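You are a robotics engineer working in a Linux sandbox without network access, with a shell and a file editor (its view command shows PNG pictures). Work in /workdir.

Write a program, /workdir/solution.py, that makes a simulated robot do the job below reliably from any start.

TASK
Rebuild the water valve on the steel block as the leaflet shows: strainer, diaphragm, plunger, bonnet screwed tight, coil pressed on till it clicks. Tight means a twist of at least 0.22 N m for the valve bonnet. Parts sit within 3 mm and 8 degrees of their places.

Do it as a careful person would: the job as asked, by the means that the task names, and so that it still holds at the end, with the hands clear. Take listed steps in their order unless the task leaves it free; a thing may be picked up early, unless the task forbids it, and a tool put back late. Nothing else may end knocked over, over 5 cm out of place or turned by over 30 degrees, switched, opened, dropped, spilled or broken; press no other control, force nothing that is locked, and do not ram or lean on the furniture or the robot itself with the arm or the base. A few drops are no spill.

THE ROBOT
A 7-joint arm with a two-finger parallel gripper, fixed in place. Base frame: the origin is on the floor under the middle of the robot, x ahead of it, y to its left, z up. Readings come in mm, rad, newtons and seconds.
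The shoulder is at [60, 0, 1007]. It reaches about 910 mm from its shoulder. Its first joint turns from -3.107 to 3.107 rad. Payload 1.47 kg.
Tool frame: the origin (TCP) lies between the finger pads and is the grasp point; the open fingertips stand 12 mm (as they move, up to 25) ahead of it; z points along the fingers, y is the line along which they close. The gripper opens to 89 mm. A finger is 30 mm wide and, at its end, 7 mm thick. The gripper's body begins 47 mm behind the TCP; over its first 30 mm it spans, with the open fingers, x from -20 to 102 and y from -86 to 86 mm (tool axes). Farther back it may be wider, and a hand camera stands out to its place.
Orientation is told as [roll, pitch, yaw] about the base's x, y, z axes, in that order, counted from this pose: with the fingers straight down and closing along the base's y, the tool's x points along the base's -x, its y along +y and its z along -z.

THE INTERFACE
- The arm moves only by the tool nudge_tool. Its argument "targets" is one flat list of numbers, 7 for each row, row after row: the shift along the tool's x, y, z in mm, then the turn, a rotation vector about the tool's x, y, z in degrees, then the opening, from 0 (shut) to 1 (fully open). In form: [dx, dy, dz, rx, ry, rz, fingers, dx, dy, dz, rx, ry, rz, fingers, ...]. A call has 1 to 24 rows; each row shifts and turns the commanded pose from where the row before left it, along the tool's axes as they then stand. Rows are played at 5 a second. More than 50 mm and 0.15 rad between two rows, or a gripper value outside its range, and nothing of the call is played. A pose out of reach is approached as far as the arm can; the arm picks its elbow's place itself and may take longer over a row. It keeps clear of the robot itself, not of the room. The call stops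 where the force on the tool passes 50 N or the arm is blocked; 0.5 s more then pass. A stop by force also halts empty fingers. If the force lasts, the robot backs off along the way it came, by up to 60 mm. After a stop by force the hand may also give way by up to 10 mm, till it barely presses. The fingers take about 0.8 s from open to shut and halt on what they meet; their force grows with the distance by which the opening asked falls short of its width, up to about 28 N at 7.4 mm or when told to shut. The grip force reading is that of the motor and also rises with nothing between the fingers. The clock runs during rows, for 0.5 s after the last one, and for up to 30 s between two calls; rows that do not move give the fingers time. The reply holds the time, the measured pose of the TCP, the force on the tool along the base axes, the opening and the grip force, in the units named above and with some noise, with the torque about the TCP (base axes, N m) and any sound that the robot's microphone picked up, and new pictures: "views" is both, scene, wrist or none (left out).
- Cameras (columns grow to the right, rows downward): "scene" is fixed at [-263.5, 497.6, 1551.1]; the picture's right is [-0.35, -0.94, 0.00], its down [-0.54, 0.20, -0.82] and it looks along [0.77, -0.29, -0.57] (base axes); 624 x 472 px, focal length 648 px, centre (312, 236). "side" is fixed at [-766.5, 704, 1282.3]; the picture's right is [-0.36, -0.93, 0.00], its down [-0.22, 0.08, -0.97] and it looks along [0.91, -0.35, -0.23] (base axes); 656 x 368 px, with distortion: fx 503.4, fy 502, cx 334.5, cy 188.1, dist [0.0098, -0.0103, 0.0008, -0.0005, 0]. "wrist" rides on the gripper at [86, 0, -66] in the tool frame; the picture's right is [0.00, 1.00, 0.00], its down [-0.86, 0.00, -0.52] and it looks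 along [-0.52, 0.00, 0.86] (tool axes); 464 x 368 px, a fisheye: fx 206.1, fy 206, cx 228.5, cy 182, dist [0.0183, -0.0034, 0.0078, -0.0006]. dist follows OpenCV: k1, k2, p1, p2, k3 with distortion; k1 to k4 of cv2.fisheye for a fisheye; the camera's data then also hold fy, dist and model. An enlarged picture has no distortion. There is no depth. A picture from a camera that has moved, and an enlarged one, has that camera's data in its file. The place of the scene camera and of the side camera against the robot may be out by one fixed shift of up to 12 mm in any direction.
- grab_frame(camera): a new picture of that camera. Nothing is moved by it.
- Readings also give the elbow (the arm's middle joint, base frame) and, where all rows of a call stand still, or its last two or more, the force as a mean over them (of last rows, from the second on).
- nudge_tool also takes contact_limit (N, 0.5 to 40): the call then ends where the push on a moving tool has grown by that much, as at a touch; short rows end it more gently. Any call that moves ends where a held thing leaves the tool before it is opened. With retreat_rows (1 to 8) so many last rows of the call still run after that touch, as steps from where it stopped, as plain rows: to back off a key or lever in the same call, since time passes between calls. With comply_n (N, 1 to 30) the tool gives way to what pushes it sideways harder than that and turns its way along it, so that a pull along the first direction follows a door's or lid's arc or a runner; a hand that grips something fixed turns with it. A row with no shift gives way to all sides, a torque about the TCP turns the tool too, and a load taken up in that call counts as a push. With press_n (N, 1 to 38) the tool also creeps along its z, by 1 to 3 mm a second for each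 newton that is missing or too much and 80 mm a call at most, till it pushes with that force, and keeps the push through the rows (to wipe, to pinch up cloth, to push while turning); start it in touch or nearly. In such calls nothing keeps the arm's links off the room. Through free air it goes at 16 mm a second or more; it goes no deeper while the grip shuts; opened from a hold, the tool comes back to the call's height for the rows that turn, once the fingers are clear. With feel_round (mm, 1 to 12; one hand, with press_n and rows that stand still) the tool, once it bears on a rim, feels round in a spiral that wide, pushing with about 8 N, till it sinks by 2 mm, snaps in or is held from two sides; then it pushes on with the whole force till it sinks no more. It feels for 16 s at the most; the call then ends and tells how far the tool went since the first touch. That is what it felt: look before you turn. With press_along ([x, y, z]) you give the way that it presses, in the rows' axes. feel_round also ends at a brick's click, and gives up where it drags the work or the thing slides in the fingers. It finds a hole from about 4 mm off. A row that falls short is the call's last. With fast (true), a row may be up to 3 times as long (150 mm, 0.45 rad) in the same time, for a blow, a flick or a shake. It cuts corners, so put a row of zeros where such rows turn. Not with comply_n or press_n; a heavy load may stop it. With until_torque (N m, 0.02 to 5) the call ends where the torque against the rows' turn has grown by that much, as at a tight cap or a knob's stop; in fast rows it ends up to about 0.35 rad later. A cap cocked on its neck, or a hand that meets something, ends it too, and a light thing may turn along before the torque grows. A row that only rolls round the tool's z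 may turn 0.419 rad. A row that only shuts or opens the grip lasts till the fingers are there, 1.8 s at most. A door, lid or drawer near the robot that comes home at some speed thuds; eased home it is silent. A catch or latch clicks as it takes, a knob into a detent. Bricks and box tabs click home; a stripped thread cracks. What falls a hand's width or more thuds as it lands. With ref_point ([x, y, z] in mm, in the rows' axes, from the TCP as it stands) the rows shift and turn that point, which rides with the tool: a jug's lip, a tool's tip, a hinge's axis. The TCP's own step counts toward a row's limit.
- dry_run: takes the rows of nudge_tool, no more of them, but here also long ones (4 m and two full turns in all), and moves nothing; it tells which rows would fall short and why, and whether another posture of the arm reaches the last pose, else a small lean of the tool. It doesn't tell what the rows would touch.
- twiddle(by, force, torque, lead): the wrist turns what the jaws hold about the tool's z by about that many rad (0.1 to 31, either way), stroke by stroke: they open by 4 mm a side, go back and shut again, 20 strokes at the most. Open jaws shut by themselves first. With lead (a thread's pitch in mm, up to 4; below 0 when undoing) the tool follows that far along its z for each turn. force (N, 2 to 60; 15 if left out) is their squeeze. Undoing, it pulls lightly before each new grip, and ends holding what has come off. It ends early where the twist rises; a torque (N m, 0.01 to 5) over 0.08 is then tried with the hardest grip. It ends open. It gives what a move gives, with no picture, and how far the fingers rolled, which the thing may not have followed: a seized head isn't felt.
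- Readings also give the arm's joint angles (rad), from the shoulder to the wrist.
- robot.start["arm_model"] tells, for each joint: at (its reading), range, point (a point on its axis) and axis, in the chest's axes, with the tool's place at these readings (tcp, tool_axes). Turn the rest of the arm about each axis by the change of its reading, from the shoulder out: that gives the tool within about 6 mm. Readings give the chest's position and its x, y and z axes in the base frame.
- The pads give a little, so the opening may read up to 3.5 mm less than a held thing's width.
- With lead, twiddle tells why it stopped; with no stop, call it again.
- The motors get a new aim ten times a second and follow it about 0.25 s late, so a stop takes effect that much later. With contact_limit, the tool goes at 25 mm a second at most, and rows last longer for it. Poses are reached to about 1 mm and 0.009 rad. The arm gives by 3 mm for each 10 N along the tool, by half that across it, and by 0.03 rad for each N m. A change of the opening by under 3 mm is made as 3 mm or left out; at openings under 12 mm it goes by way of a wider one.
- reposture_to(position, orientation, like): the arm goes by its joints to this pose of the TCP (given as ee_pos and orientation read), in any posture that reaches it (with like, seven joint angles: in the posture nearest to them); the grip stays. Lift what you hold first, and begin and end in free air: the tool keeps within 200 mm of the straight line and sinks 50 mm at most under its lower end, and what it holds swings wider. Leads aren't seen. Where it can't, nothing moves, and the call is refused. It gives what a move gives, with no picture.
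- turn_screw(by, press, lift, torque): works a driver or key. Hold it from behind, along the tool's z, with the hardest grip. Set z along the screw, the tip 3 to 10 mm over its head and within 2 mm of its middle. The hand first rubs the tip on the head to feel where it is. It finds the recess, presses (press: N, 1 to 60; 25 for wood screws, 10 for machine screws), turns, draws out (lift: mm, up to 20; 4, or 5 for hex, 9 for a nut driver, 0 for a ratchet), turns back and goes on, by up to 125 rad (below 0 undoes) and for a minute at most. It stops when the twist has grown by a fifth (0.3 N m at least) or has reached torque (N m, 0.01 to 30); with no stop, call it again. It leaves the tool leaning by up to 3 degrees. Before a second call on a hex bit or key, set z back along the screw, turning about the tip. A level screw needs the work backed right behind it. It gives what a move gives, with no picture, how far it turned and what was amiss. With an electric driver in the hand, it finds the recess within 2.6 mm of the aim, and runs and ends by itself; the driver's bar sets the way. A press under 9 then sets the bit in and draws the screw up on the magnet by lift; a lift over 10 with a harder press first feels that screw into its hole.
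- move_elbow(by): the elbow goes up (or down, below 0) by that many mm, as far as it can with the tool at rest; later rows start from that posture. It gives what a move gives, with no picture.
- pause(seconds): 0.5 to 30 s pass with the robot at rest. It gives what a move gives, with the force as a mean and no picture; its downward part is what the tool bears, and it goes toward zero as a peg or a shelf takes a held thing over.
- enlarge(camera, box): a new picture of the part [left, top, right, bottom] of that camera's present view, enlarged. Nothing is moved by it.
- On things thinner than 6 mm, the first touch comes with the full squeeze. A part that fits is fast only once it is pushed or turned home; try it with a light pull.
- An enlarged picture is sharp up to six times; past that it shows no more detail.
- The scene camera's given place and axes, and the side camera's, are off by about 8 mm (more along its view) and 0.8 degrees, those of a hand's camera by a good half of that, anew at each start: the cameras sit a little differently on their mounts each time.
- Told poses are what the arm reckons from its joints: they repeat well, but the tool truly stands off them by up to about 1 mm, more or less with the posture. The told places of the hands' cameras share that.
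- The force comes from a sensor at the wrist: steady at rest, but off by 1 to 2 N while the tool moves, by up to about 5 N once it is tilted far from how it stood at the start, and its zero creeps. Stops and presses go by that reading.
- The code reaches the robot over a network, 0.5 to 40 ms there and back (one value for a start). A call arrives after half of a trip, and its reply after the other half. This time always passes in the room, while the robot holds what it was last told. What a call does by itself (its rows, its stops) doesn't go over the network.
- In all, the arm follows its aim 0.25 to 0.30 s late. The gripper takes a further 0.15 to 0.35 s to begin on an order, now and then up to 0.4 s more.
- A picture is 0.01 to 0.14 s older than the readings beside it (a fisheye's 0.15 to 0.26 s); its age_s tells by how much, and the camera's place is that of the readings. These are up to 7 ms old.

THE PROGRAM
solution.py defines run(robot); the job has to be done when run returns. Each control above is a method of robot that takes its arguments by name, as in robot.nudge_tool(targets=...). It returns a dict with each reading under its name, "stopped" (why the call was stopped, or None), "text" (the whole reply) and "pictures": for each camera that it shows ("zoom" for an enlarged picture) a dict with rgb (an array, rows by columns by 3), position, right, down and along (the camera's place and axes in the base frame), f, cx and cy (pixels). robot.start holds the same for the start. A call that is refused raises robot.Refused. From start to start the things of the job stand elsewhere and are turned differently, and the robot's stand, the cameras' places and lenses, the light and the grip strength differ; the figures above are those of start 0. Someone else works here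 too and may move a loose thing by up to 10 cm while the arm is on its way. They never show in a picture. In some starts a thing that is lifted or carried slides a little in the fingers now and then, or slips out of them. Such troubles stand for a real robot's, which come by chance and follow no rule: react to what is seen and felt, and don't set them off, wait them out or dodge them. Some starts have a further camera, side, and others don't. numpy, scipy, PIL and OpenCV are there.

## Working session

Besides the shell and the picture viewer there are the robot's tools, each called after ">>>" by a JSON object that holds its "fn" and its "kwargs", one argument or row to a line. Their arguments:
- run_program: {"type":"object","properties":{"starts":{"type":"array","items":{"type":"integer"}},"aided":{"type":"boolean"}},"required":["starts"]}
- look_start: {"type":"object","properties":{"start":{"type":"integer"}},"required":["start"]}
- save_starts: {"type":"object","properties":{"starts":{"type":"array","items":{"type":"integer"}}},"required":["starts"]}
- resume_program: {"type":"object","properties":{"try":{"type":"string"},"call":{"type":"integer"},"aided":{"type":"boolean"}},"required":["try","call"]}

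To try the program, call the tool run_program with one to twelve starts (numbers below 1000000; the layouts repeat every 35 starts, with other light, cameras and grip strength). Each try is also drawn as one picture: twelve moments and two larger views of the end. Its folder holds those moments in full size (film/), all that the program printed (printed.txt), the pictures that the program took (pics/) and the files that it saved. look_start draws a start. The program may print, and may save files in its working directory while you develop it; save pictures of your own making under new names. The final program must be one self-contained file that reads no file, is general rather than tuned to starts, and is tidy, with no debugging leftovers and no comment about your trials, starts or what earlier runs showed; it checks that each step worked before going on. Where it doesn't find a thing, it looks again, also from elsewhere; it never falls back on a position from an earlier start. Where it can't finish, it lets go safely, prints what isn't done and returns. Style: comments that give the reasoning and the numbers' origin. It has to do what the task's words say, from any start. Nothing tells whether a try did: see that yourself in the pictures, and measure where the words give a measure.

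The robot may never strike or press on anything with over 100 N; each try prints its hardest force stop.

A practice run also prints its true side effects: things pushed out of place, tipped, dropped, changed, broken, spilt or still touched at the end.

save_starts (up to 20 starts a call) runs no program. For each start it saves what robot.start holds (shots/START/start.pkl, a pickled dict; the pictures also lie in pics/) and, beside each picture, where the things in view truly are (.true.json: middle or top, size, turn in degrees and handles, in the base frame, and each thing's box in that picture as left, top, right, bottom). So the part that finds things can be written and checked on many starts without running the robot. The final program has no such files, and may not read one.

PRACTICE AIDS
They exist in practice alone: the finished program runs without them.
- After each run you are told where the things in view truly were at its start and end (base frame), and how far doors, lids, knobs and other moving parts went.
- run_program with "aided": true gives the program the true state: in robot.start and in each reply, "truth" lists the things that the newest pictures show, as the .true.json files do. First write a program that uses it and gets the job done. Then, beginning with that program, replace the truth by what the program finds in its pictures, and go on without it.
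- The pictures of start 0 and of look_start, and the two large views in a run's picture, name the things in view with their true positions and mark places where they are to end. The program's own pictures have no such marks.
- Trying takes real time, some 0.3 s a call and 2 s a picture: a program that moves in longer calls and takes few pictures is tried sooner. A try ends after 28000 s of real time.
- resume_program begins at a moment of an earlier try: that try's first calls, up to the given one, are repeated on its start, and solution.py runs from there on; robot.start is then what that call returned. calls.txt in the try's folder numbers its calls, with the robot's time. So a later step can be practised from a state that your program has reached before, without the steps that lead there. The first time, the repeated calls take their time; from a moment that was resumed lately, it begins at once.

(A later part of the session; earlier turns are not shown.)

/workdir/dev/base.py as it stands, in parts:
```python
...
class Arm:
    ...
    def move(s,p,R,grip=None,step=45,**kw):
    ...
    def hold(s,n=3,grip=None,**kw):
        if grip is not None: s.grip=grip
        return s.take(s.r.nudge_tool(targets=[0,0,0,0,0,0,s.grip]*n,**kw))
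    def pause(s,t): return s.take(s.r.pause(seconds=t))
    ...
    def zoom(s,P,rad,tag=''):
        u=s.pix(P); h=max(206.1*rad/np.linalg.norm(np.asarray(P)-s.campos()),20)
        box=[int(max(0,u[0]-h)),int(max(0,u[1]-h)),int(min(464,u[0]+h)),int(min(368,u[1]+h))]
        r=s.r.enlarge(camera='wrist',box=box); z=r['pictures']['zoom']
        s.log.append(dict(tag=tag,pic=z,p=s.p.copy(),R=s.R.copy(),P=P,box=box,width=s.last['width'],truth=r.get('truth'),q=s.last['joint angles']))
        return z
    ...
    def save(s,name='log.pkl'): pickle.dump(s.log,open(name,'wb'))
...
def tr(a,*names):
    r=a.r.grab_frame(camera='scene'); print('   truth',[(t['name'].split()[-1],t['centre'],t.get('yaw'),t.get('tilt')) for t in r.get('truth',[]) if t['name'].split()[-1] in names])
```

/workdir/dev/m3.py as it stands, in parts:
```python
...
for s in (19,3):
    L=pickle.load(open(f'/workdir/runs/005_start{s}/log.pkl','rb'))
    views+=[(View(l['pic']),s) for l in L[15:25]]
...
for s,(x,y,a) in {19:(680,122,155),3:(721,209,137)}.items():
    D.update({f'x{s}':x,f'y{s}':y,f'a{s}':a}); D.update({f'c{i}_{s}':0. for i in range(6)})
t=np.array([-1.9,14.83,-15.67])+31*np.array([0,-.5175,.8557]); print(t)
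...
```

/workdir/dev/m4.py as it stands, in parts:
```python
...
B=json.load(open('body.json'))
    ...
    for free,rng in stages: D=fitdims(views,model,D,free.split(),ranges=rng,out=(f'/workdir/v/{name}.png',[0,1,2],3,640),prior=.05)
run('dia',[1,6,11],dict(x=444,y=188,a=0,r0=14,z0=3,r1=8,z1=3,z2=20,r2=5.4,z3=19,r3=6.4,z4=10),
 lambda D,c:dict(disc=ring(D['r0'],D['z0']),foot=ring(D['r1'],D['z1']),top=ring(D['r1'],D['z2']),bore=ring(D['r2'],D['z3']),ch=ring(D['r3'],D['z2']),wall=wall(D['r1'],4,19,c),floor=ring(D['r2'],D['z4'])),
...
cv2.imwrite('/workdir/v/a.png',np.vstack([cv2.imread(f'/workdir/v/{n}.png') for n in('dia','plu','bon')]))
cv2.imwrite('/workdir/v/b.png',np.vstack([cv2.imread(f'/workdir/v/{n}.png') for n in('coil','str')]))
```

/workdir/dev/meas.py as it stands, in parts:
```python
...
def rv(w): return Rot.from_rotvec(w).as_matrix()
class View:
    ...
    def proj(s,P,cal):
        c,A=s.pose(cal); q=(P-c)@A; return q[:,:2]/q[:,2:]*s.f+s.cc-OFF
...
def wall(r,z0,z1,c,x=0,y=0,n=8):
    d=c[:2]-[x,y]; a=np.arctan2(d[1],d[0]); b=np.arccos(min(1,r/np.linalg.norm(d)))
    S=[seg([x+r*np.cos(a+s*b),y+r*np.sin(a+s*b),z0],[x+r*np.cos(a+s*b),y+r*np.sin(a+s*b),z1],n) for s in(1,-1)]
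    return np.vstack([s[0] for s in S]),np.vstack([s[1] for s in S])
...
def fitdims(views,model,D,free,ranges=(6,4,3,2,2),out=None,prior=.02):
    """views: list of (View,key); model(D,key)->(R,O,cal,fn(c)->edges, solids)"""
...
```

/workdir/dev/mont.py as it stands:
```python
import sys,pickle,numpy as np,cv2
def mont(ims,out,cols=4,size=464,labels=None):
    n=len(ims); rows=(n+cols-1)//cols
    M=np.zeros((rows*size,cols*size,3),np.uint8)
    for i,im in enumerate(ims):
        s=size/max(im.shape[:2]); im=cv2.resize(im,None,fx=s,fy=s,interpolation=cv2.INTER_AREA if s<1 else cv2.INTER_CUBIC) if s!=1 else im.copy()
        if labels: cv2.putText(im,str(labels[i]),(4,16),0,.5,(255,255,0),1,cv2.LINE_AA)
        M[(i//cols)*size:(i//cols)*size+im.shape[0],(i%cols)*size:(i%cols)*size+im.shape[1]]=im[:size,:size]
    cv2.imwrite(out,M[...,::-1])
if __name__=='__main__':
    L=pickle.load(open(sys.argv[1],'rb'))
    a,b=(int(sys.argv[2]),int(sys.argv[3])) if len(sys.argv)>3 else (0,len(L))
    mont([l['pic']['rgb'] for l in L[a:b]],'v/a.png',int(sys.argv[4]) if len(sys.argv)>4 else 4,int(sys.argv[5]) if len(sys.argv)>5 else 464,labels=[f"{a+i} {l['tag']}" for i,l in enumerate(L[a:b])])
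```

```bash
cd /workdir; cut -c1-330 runs/015_start19/printed.txt; python3 dev/mont.py runs/015_start19/log.pkl 0 17 5 400
```

```text
open [661.4, 130.3, 850.4] [0.2, 0.2, 0.0] [0.38, 0.55, 0.03] 49.3 None None
close [661.2, 130.5, 875.9] [0.1, 0.0, -0.1] [0.12, 0.08, -0.05] 18.0 None None
STOP stopped in row 7: the force on the tool changed by as much as was asked; the commanded pose now lies on the row's line, as far along as the tool got
touch [661.5, 130.5, 871.0] [0.1, 0.1, 0.9] None 18.0 stopped in row 7: the force on the tool changed by as much as was asked; the commanded pose now lies on the row's line, as far along as the tool got None
step 0 [661.1, 130.3, 871.0] [0.3, 0.1, 2.6] [0.18, 0.18, 2.42] 18.0 None None
step 1 [661.3, 130.3, 870.9] [-0.3, 0.0, 3.9] [-0.42, -0.01, 3.96] 18.0 None None
step 2 [661.6, 130.4, 870.9] [-0.8, -0.1, 5.4] [-0.99, -0.11, 5.35] 18.0 None None
step 3 [661.6, 130.4, 870.9] [-0.4, 0.4, 6.3] [-0.45, 0.35, 6.33] 18.0 None None
step 4 [661.6, 130.4, 870.9] [-0.9, 0.3, 7.7] [-0.94, 0.28, 7.64] 18.0 None None
step 5 [661.7, 130.5, 870.8] [-1.6, 0.1, 9.1] [-1.62, 0.14, 9.08] 18.0 None None
step 6 [661.9, 130.6, 870.8] [-2.3, 0.0, 10.5] [-2.38, -0.05, 10.54] 18.3 None None
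step 7 [662.0, 130.7, 870.8] [-3.2, -0.3, 12.0] [-3.15, -0.28, 12.02] 18.3 None None
step 8 [662.0, 130.6, 870.7] [-4.0, -0.5, 13.4] [-3.99, -0.52, 13.51] 18.3 None None
step 9 [662.1, 130.6, 870.7] [-5.0, -0.7, 15.1] [-4.91, -0.75, 15.02] 18.9 None None
step 10 [662.1, 130.6, 870.6] [-5.7, -0.9, 16.5] [-5.7, -0.96, 16.5] 18.9 None None
step 11 [662.2, 130.6, 870.6] [-6.5, -1.1, 18.0] [-6.48, -1.13, 18.0] 19.2 None None
   truth [('bonnet', [662.0, 130.0, 821.0], 72.0, 0), ('coil', [660.0, 127.0, 832.0], 155.0, 0)]
{'stopped': None, 'text': 'every row is in reach', 'every row is in reach': '', 'truth': [{'name': 'water valve body', 'centre': [680.0, 122.0, 778.0], 'size': [170.0, 110.0, 56.0], 'yaw': 155.0, 'tilt': 0, 'foot_top_z': [750.0, 806.0]}, {'name': 'inlet strainer', 'centre': [718.0, 104.0, 805.0], 'size': [18.0, 18.0, 27.0], 'yaw
{'stopped': None, 'text': 'would fall short: row 1, 2 (row 1: the arm is stretched; short by 331.0 mm and 0.0 rad; no clear posture reaches the last pose from here)', 'would fall short': 'row 1, 2 (row 1: the arm is stretched; short by 331.0 mm and 0.0 rad; no clear posture reaches the last pose from here)', 'truth': [{'name': '
{'stopped': None, 'text': 'would fall short: row 2 (row 2: joint 7 at its end (1 is at the shoulder); short by 0.0 mm and 1.396 rad; another posture of the arm reaches the last pose)', 'would fall short': 'row 2 (row 2: joint 7 at its end (1 is at the shoulder); short by 0.0 mm and 1.396 rad; another posture of the arm reaches t
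{'stopped': None, 'text': 'every row is in reach', 'every row is in reach': '', 'truth': [{'name': 'water valve body', 'centre': [680.0, 122.0, 778.0], 'size': [170.0, 110.0, 56.0], 'yaw': 155.0, 'tilt': 0, 'foot_top_z': [750.0, 806.0]}, {'name': 'inlet strainer', 'centre': [718.0, 104.0, 805.0], 'size': [18.0, 18.0, 27.0], 'yaw
[688.699 237.404 894.724]
```

View /workdir/v/a.png

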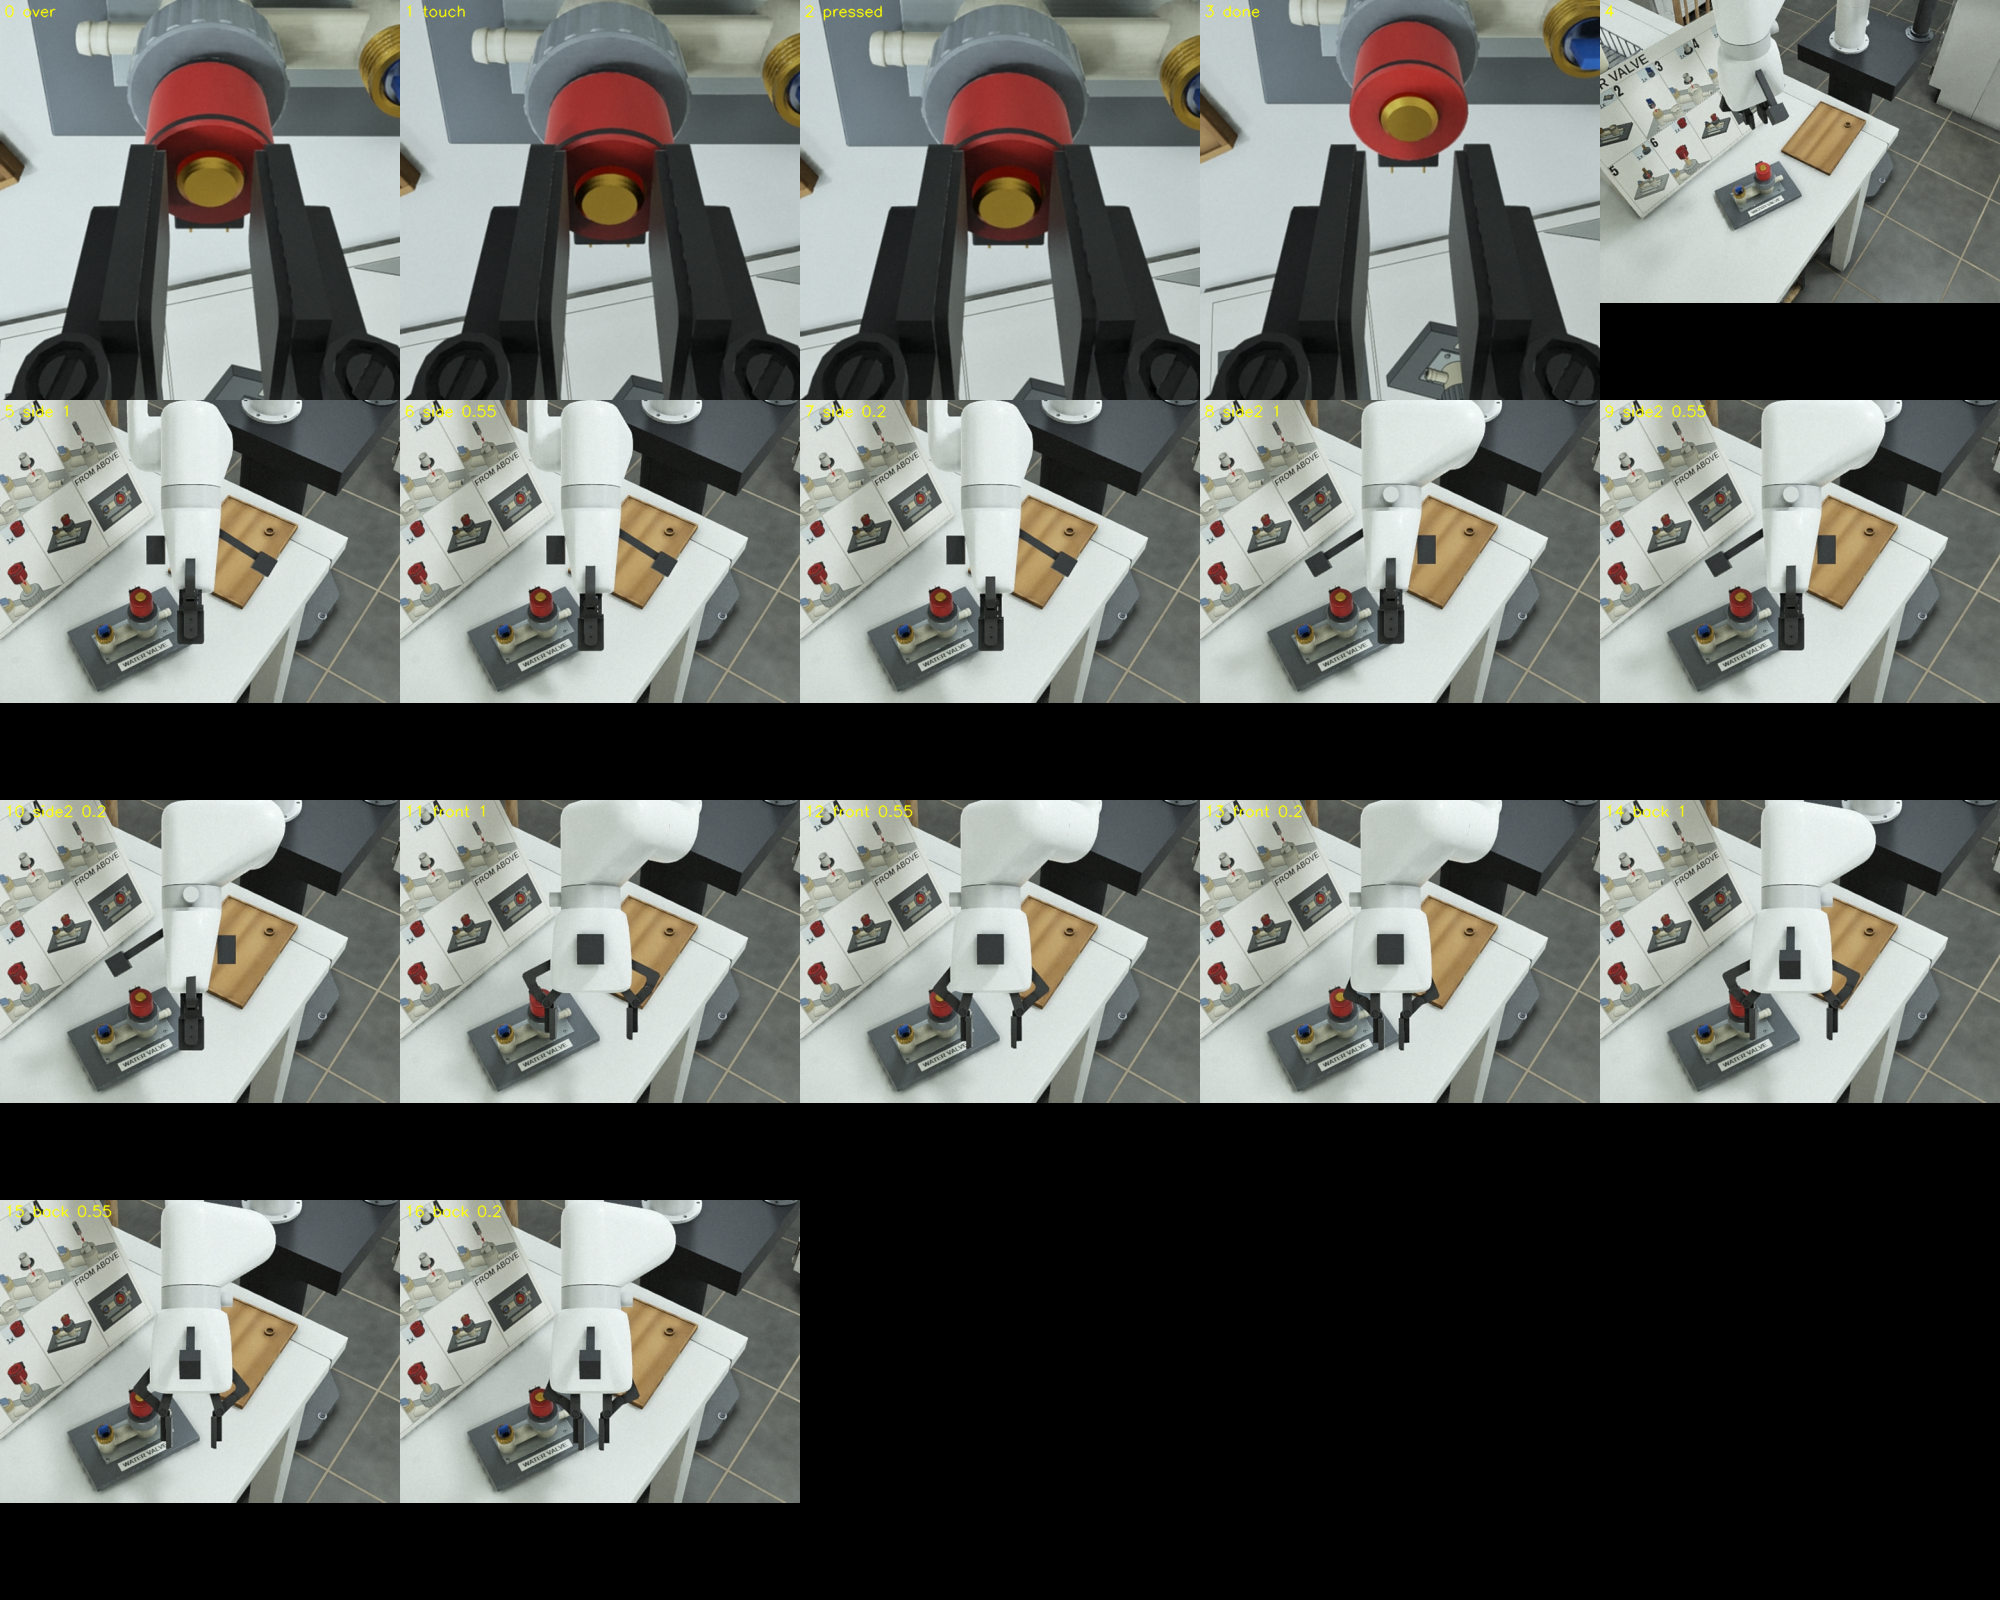

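```bash
cd /workdir; python3 - <<'E'
import sys; sys.path.insert(0,'dev')
from meas import *
L=pickle.load(open('runs/015_start19/log.pkl','rb'))
ims=[]
for i,ax in ((7,0),(11,1),(12,1),(13,1)):
    l=L[i]; v=View(l['pic']); res=.4
    us=np.arange(-110,110,res); zs=np.arange(-290,40,res); U,Z=np.meshgrid(us,zs)
    P=np.zeros((U.size,3)); P[:,ax]=U.ravel(); P[:,2]=Z.ravel(); P=l['p']+P@l['R'].T
    uv=v.proj(P,np.zeros(6)).astype(np.float32).reshape(*U.shape,2)
    im=cv2.remap(v.rgb,uv[...,0],uv[...,1],cv2.INTER_CUBIC); im=(255*(im/255)**.7).astype(np.uint8)
    for u in range(-100,101,20):
        x=int((u+110)/res); im[::3,x]=(255,0,0); cv2.putText(im,str(u),(x-12,14),0,.4,(0,0,255),1)
    for z in range(-280,41,20):
        y=min(int((z+290)/res),len(zs)-1); im[y,::3]=(255,0,0); cv2.putText(im,str(z),(0,y),0,.4,(0,0,255),1)
    ims.append(im); print(l['width'])
cv2.imwrite('v/a.png',np.hstack(ims)[...,::-1])
E
cat dev/base.py > solution.py; cat >> solution.py <<'E'
def run(robot):
  a=Arm(robot); a.grip=0
  try:
    def sync(): a.pause(.5); a.cp=a.p.copy(); a.cR=a.R.copy()
    def dz(d,step=45,**kw): return a.move(a.cp+[0,0,d],a.cR,step=step,**kw)
    def sh(tag,r): print(tag,r['ee_pos'],r['wrist_force'],r.get('mean force'),r['width'],r['stopped'],r.get('heard'))
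    def inhand(tag): a.pause(.5); a.zoom(a.p+a.R@[0,0,22],42,tag)
    sh('open',a.hold(1,.55)); dz(26); sh('close',a.hold(1,18.5/88.7)); inhand('over')
    sh('touch',dz(-12,step=1.5,contact_limit=4)); inhand('touch')
    for f in (12,16,18,20,22,24,26,28,30,33,36):
        r=a.hold(4,press_n=f); sh(f'press {f}',r)
    inhand('pressed'); dz(60); inhand('done'); tr(a,'coil','bonnet')
  finally: a.save()
E
```

```text
18.0
88.7
48.7
18.0
```

View /workdir/v/a.png

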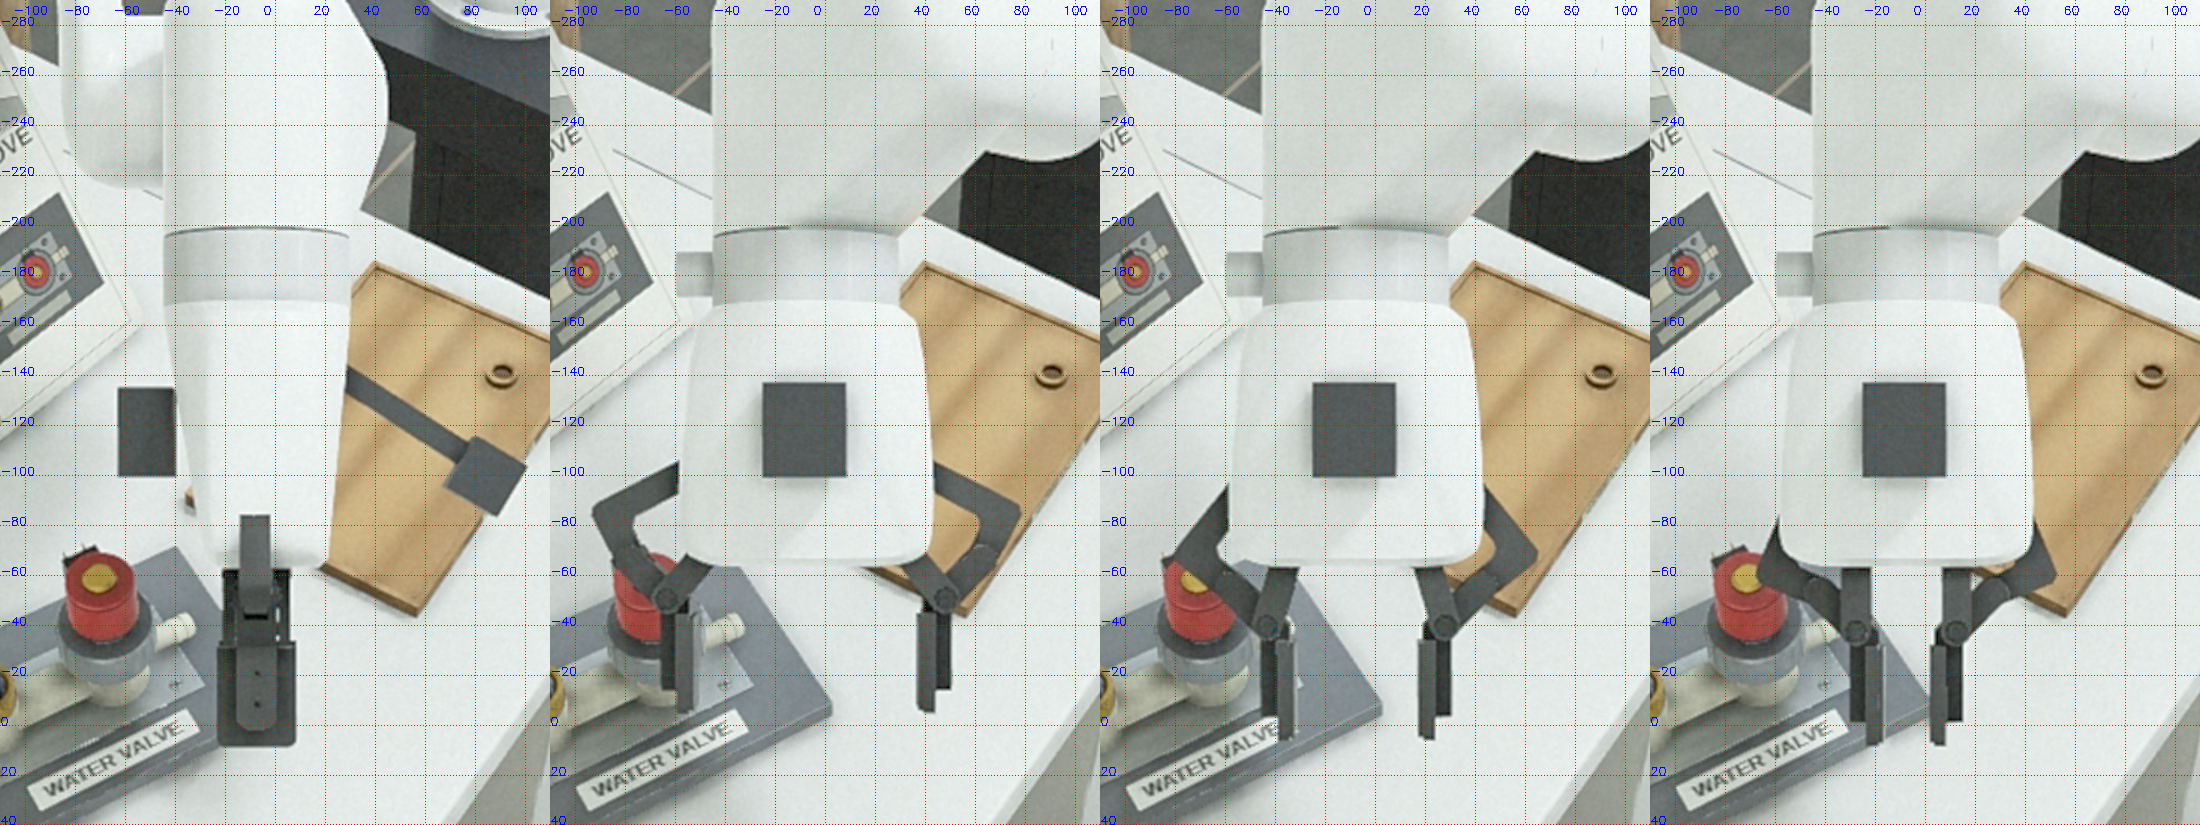

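>>> {"fn": "resume_program", "kwargs": {
  "try": "014_start19",
  "call": 178,
  "aided": true
}}

```text
start 19: the program ran to its end; ended at 318 s after 25 calls; force stops 0; side effects: none; picture: runs/016_start19/film.png
truly, at the start (base frame, mm): water valve body middle [680.0, 122.0, 778.0], turned 155.0 degrees; inlet strainer middle [505.0, 192.0, 771.0], turned -177.0 degrees; valve diaphragm middle [444.0, 188.0, 768.0], turned -177.0 degrees; valve plunger middle [400.0, 194.0, 772.0], turned 117.0 degrees; valve bonnet middle [492.0, 129.0, 786.0], turned -177.0 degrees; solenoid coil middle [407.0, 123.0, 772.0], turned -177.0 degrees; valve parts board middle [445.0, 154.0, 757.0], turned -177.0 degrees
truly, at the end (base frame, mm): water valve body middle [680.0, 122.0, 778.0], turned 155.0 degrees; inlet strainer middle [718.0, 104.0, 805.0], turned 155.0 degrees; valve bonnet middle [662.0, 130.0, 821.0], turned 72.0 degrees; solenoid coil middle [660.0, 127.0, 830.0], turned 155.0 degrees; water valve leaflet middle [657.0, -123.0, 883.0], turned 173.0 degrees; valve parts board middle [445.0, 154.0, 757.0], turned -177.0 degrees
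open [661.5, 130.4, 850.2] [0.2, 0.2, 0.0] [0.38, 0.55, 0.03] 49.3 None None
close [661.2, 130.4, 876.3] [0.1, 0.1, -0.1] [0.13, 0.08, -0.07] 18.0 None None
STOP stopped in row 6: the force on the tool changed by as much as was asked; the commanded pose now lies on the row's line, as far along as the tool got
touch [661.1, 130.3, 870.8] [0.2, 0.1, 0.7] None 18.0 stopped in row 6: the force on the tool changed by as much as was asked; the commanded pose now lies on the row's line, as far along as the tool got None
press 12 [662.1, 130.6, 870.5] [-3.9, -0.6, 12.2] [-3.16, -0.51, 9.62] 18.3 None None
press 16 [662.3, 130.6, 870.3] [-6.9, -1.4, 16.9] [-6.13, -1.19, 15.61] 19.2 None None
press 18 [662.4, 130.6, 870.3] [-7.7, -1.5, 18.5] [-7.37, -1.49, 17.74] 19.2 None None
press 20 [663.6, 130.4, 869.8] [-4.2, -2.0, 18.6] [-6.4, -2.01, 18.68] 19.2 None snap
press 22 [663.8, 130.4, 869.8] [-6.0, -2.8, 22.6] [-5.5, -2.46, 21.03] 19.5 None None
press 24 [663.8, 130.4, 869.8] [-6.9, -2.9, 24.4] [-6.56, -2.92, 23.69] 19.5 None None
press 26 [663.8, 130.4, 869.8] [-7.6, -3.2, 25.9] [-7.42, -3.12, 25.43] 19.5 None None
press 28 [663.7, 130.4, 869.8] [-7.5, -2.8, 28.1] [-7.88, -3.05, 27.56] 19.5 None None
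press 30 [663.9, 130.5, 869.8] [-9.5, -3.6, 30.2] [-8.96, -3.46, 29.61] 20.1 None None
press 33 [663.9, 130.5, 869.7] [-10.8, -4.0, 33.0] [-10.28, -3.81, 32.27] 20.5 None None
press 36 [663.9, 130.5, 869.8] [-10.8, -3.6, 35.4] [-10.85, -3.7, 34.88] 20.5 None None
   truth [('bonnet', [662.0, 130.0, 821.0], 72.0, 0), ('coil', [660.0, 127.0, 830.0], 155.0, 0)]
```

```bash
cd /workdir; python3 dev/mont.py runs/006_start19/log.pkl 6 26 5 360
```

```text
(no output)
```

View /workdir/v/a.png

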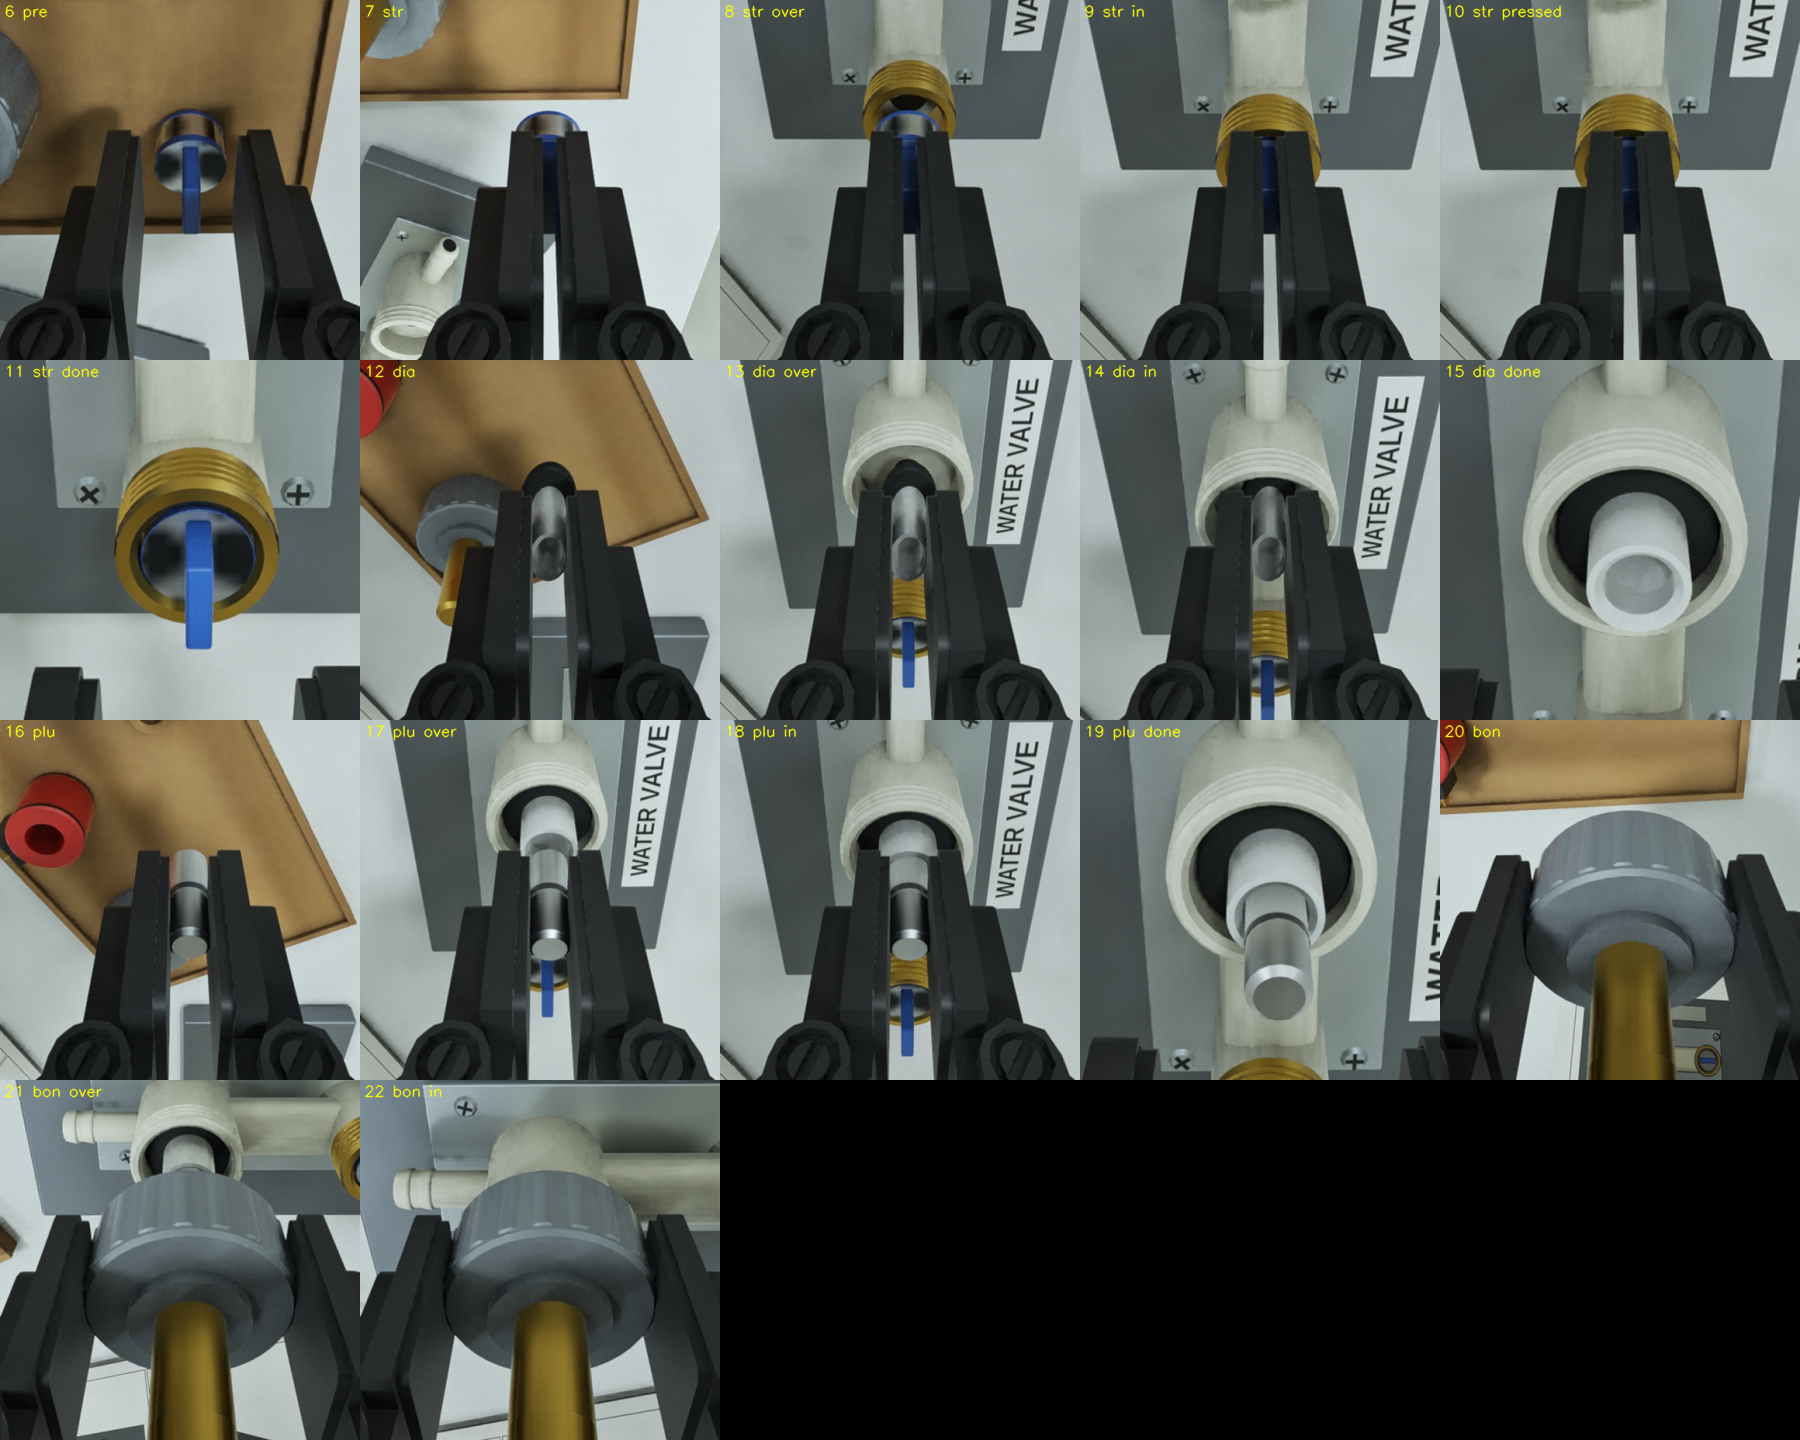

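```bash
mkdir -p /workdir/src; cd /workdir/src; cat > 1_geometry.py <<'E'
"""Rebuilds the water valve: strainer, diaphragm, plunger, bonnet and coil.

Every thing is a small model made of tubes and boxes. It is found by searching
pictures for the model's edges and measured by fitting those edges. The same
models keep the hand and the arm clear of everything that is not being handled.

Lengths are in mm, angles in rad, forces in N. A pose is a 4 x 4 matrix, in the
base frame unless its name says otherwise.
"""
import itertools

import cv2
import numpy as np
from numpy.linalg import inv, norm
from scipy.spatial import cKDTree
from scipy.spatial.transform import Rotation

DEG = np.pi / 180
UP = np.array([0.0, 0.0, 1.0])
FINGERS_DOWN = np.diag([-1.0, 1.0, -1.0])  # the tool's axes at orientation zero


class GiveUp(Exception):
    """The job cannot be finished; the message says why."""


class Upset(Exception):
    """A step went wrong in a way that a fresh look and another go may mend."""


# ---------------------------------------------------------------- poses

def turn(x=0.0, y=0.0, z=0.0):
    """The pose that turns by the rotation vector (x, y, z)."""
    pose = np.eye(4)
    pose[:3, :3] = cv2.Rodrigues(np.array([x, y, z], float))[0]
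    return pose


def shift(x=0.0, y=0.0, z=0.0):
    pose = np.eye(4)
    pose[:3, 3] = x, y, z
    return pose


def pose_of(position, axes=np.eye(3)):
    pose = shift(*position)
    pose[:3, :3] = axes
    return pose


def nudged(six):
    """The pose made of a shift (first three) and a rotation vector (last three)."""
    return shift(*six[:3]) @ turn(*six[3:])


def rotvec(pose):
    return Rotation.from_matrix(pose[:3, :3]).as_rotvec()


def carry(pose, points):
    return points @ pose[:3, :3].T + pose[:3, 3]


def unit(vectors):
    return vectors / np.maximum(norm(vectors, axis=-1, keepdims=True), 1e-9)


def wrap(angle, period=2 * np.pi):
    return (angle + period / 2) % period - period / 2


def heading(vector):
    return np.arctan2(vector[1], vector[0])


def tilt_of(pose):
    """How far the pose's z axis stands from upright."""
    return np.arccos(np.clip(pose[2, 2], -1, 1))


def circle(count):
    return np.arange(count) * 2 * np.pi / count


def grid(reach, step):
    """Level offsets on a square grid that covers +-reach."""
    ticks = np.arange(-reach + step / 2, reach, step)
    return np.array([(x, y, 0.0) for x in ticks for y in ticks])


# ---------------------------------------------------------------- solids

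SKIN = 0.25  # a line of sight that grazes a solid by less than this still passes


def slab_span(start, way, low, high):
    """The stretch of start + t * way that lies between low and high."""
    way = np.where(np.abs(way) < 1e-9, 1e-9, way)
    a, b = (low - start) / way, (high - start) / way
    return np.minimum(a, b), np.maximum(a, b)


class Box:
    def __init__(self, xs, ys, zs):
        self.low, self.high = np.sort(np.array([xs, ys, zs], float), axis=1).T

    def hides(self, points, ways):
        first, last = slab_span(points, ways, self.low + SKIN, self.high - SKIN)
        return np.maximum(first.max(1), 0) < np.minimum(last.min(1), 1)

    def distance(self, points):
        out = np.maximum(self.low - points, points - self.high)
        return norm(np.maximum(out, 0), axis=-1) + np.minimum(out.max(-1), 0)

    def surface(self, step):
        ticks = [np.linspace(a, b, int((b - a) / step) + 2) for a, b in zip(self.low, self.high)]
        points = np.stack(np.meshgrid(*ticks), -1).reshape(-1, 3)
        return points[self.distance(points) > -1e-6]


class Tube:
    """An upright cylinder about (x, 0), hollow if it has a bore."""

    def __init__(self, radius, zs, bore=0.0, x=0.0):
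        self.radius, self.zs, self.bore, self.axis = radius, zs, bore, np.array([x, 0.0])

    def span_within(self, radius, points, ways):
        off, ways = points[:, :2] - self.axis, ways[:, :2]
        square = (ways ** 2).sum(1) + 1e-9
        nearest = -(off * ways).sum(1) / square
        half = np.sqrt(np.maximum(nearest ** 2 - ((off ** 2).sum(1) - radius ** 2) / square, 0))
        return nearest - half, nearest + half

    def hides(self, points, ways):
        first, last = slab_span(points[:, 2], ways[:, 2], self.zs[0] + SKIN, self.zs[1] - SKIN)
        enters, leaves = self.span_within(self.radius - SKIN, points, ways)
        first, last = np.maximum(np.maximum(first, enters), 0), np.minimum(np.minimum(last, leaves), 1)
        if not self.bore:
            return first < last
        enters, leaves = self.span_within(self.bore + SKIN, points, ways)
        return (first < last) & ((first < enters) | (last > leaves))

    def distance(self, points):
        aside = norm(points[..., :2] - self.axis, axis=-1) - self.radius
        along = np.maximum(self.zs[0] - points[..., 2], points[..., 2] - self.zs[1])
        return np.hypot(np.maximum(aside, 0), np.maximum(along, 0)) + np.minimum(np.maximum(aside, along), 0)

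    def surface(self, step):
        heights = np.linspace(*self.zs, int((self.zs[1] - self.zs[0]) / step) + 2)
        return np.vstack([ring(self.radius, z, self.axis[0], step)[:, :3] for z in heights])


# An edge is a table of samples: three columns for a point, three for the edge's direction there.

def ring(radius, z, x=0.0, step=2.0):
    angles = circle(max(16, int(2 * np.pi * radius / step)))
    cos, sin = np.cos(angles), np.sin(angles)
    return np.c_[x + radius * cos, radius * sin, z + 0 * cos, -sin, cos, 0 * cos]


def line(a, b, step=2.0):
    a, b = np.array(a, float), np.array(b, float)
    count = max(2, int(norm(b - a) / step))
    along = (np.arange(count) + 1.0) / (count + 1)  # corners are left out: they have no direction
    return np.c_[a + along[:, None] * (b - a), np.tile(unit(b - a), (count, 1))]


def rectangle(xs, ys, z, step=2.0):
    corners = [(xs[0], ys[0], z), (xs[1], ys[0], z), (xs[1], ys[1], z), (xs[0], ys[1], z)]
    return np.vstack([line(corners[i - 1], corners[i], step) for i in range(4)])


def box_edges(xs, ys, zs):
    posts = [line((x, y, zs[0]), (x, y, zs[1])) for x in xs for y in ys]
    return np.vstack(posts + [rectangle(xs, ys, z) for z in zs])


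class Thing:
    """Solids and their visible edges, in the thing's own frame, and where it is (None: not known)."""

    def __init__(self, name, solids, edges=(), walls=(), pose=None):
        self.name, self.solids, self.walls, self.pose = name, solids, walls, pose
        self.edges = np.vstack([np.zeros((0, 6)), *edges])

    def hides(self, points, eye, pose=None):
        back = inv(self.pose if pose is None else pose)
        points = carry(back, points)
        ways = carry(back, eye) - points
        return np.any([solid.hides(points, ways) for solid in self.solids], axis=0)

    def distance(self, points):
        points = carry(inv(self.pose), points)
        return np.min([solid.distance(points) for solid in self.solids], axis=0)

    def outline(self, pose, eye, others=()):
        """The edge samples that show from eye, with the two sides of each round wall."""
        own_eye = carry(inv(pose), eye)
        edges = [self.edges]
        for radius, low, high in self.walls:
            spread = np.arccos(min(1.0, radius / max(norm(own_eye[:2]), 1e-6)))
            for angle in heading(own_eye) + spread, heading(own_eye) - spread:
                x, y = radius * np.cos(angle), radius * np.sin(angle)
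                edges.append(line((x, y, low), (x, y, high)))
        edges = np.vstack(edges)
        points = carry(pose, edges[:, :3])
        hidden = self.hides(points, eye, pose)
        for other in others:
            hidden |= other.hides(points, eye)
        return edges[~hidden]


E
cd /workdir; cat > dev/m5.py <<'E'
from meas import *
import json
exec(open('/workdir/dev/m4.py').read().split("run('dia'")[0])
def both(name,sets,D,edges,sol,stages,out):
    views=[]; CAL={}
    for s,idx in sets.items():
        L=pickle.load(open(f'/workdir/runs/005_start{s}/log.pkl','rb')); views+=[(View(L[i]['pic']),s) for i in idx]; CAL[s]=np.array([B[f'c{i}_{s}'] for i in range(6)])
    def model(D,s):
        R=rv([0,0,np.radians(D[f'a{s}'])])@rv([0,np.radians(D.get(f't{s}',0)),0])
        return R,np.array([D[f'x{s}'],D[f'y{s}'],D[f'z{s}']]),CAL[s],(lambda c:edges(D,c)),sol
    for free,rng in stages: D=fitdims(views,model,D,free.split(),ranges=rng,out=(out,range(len(views)),6,330),prior=.05)
both('coil',{19:[4,9,14],3:[4,9,14]},dict(x19=406.67,y19=125.87,z19=758,a19=-177,x3=428.6,y3=186.3,z3=758,a3=-27,r0=16,z0=26.85,r1=8.04,z1=27.83,g0=24.9,g2=2.5,tx=9,ty=22,tz0=8,tz1=22,zb=.7,r3=15),
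 lambda D,c:dict(top=ring(D['r0'],D['z0']),bore=ring(D['r1'],D['z1']),wall=wall(D['r0'],3,24,c),g0=ring(D['r0'],D['g0']),g2=ring(D['r0'],D['g2']),term=box_edges((-D['tx'],13,D['tz0']),(D['tx'],D['ty'],D['tz1']))),
 [('t',0,0,8,16,0,27),('b',(-8,13,10),(8,21,20))],[('x3 y3',(12,8,5)),('x3 y3 x19 y19 a3 a19 tx ty tz0 tz1',(14,12,10,8,6,4,3,2)),('x3 y3 x19 y19 a3 a19 tx ty tz0 tz1 r0 z0 g0 g2 r1 z1',(3,2))],'/workdir/v/a.png')
both('bon',{19:[3,8,13],3:[3,8,13]},dict(x19=492,y19=129,z19=758,a19=0,x3=511,y3=193-0,z3=781,a3=-103,t3=90,r0=23,z0=18.5,r1=13,z1=22.5,zf=20,r2=7.47,z2=54.46,r3=5.87,z3=56,zb=1,ri=19,zi=.3,r4=21.5),
 lambda D,c:dict(cap=ring(D['r0'],D['z0']),bot=ring(D['r0'],D['zb']),boss=ring(D['r1'],D['z1']),bossf=ring(D['r1'],D['zf']),foot=ring(D['r2'],23),wall=wall(D['r2'],24,54,c),w2=wall(D['r0'],2,18,c),ch=ring(D['r2'],D['z2']),top=ring(D['r3'],D['z3']),inner=ring(D['ri'],D['zi'])),
 [('t',0,0,19,22.5,1,18),('t',0,0,0,22.5,12,18.5),('t',0,0,0,12.5,12,22),('t',0,0,0,7.2,12,54.5)],[('x19 y19',(12,8,5))],'/workdir/v/b.png')
E
cd dev; python3 m5.py; cd ..; python3 -c "
import cv2,numpy as np; cv2.imwrite('v/a.png',np.vstack([cv2.imread('v/a.png'),cv2.imread('v/b.png')]))"
```

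```text
  File "/workdir/dev/m5.py", line 15
    both('bon',{19:[3,8,13],3:[3,8,13]},dict(x19=492,y19=129,z19=758,a19=0,x3=511,y3=193-0,z3=781,a3=-103,t3=90,r0=23,z0=18.5,r1=13,z1=22.5,zf=20,r2=7.47,z2=54.46,r3=5.87,z3=56,zb=1,ri=19,zi=.3,r4=21.5),
                                                                                                                                                                           ^^^^^
SyntaxError: keyword argument repeated: z3
Traceback (most recent call last):
  File "<string>", line 2, in <module>
    import cv2,numpy as np; cv2.imwrite('v/a.png',np.vstack([cv2.imread('v/a.png'),cv2.imread('v/b.png')]))
                                                  ~~~~~~~~~^^^^^^^^^^^^^^^^^^^^^^^^^^^^^^^^^^^^^^^^^^^^^^^
ValueError: all the input array dimensions except for the concatenation axis must match exactly, but along dimension 1, the array at index 0 has size 1800 and the array at index 1 has size 1900
```

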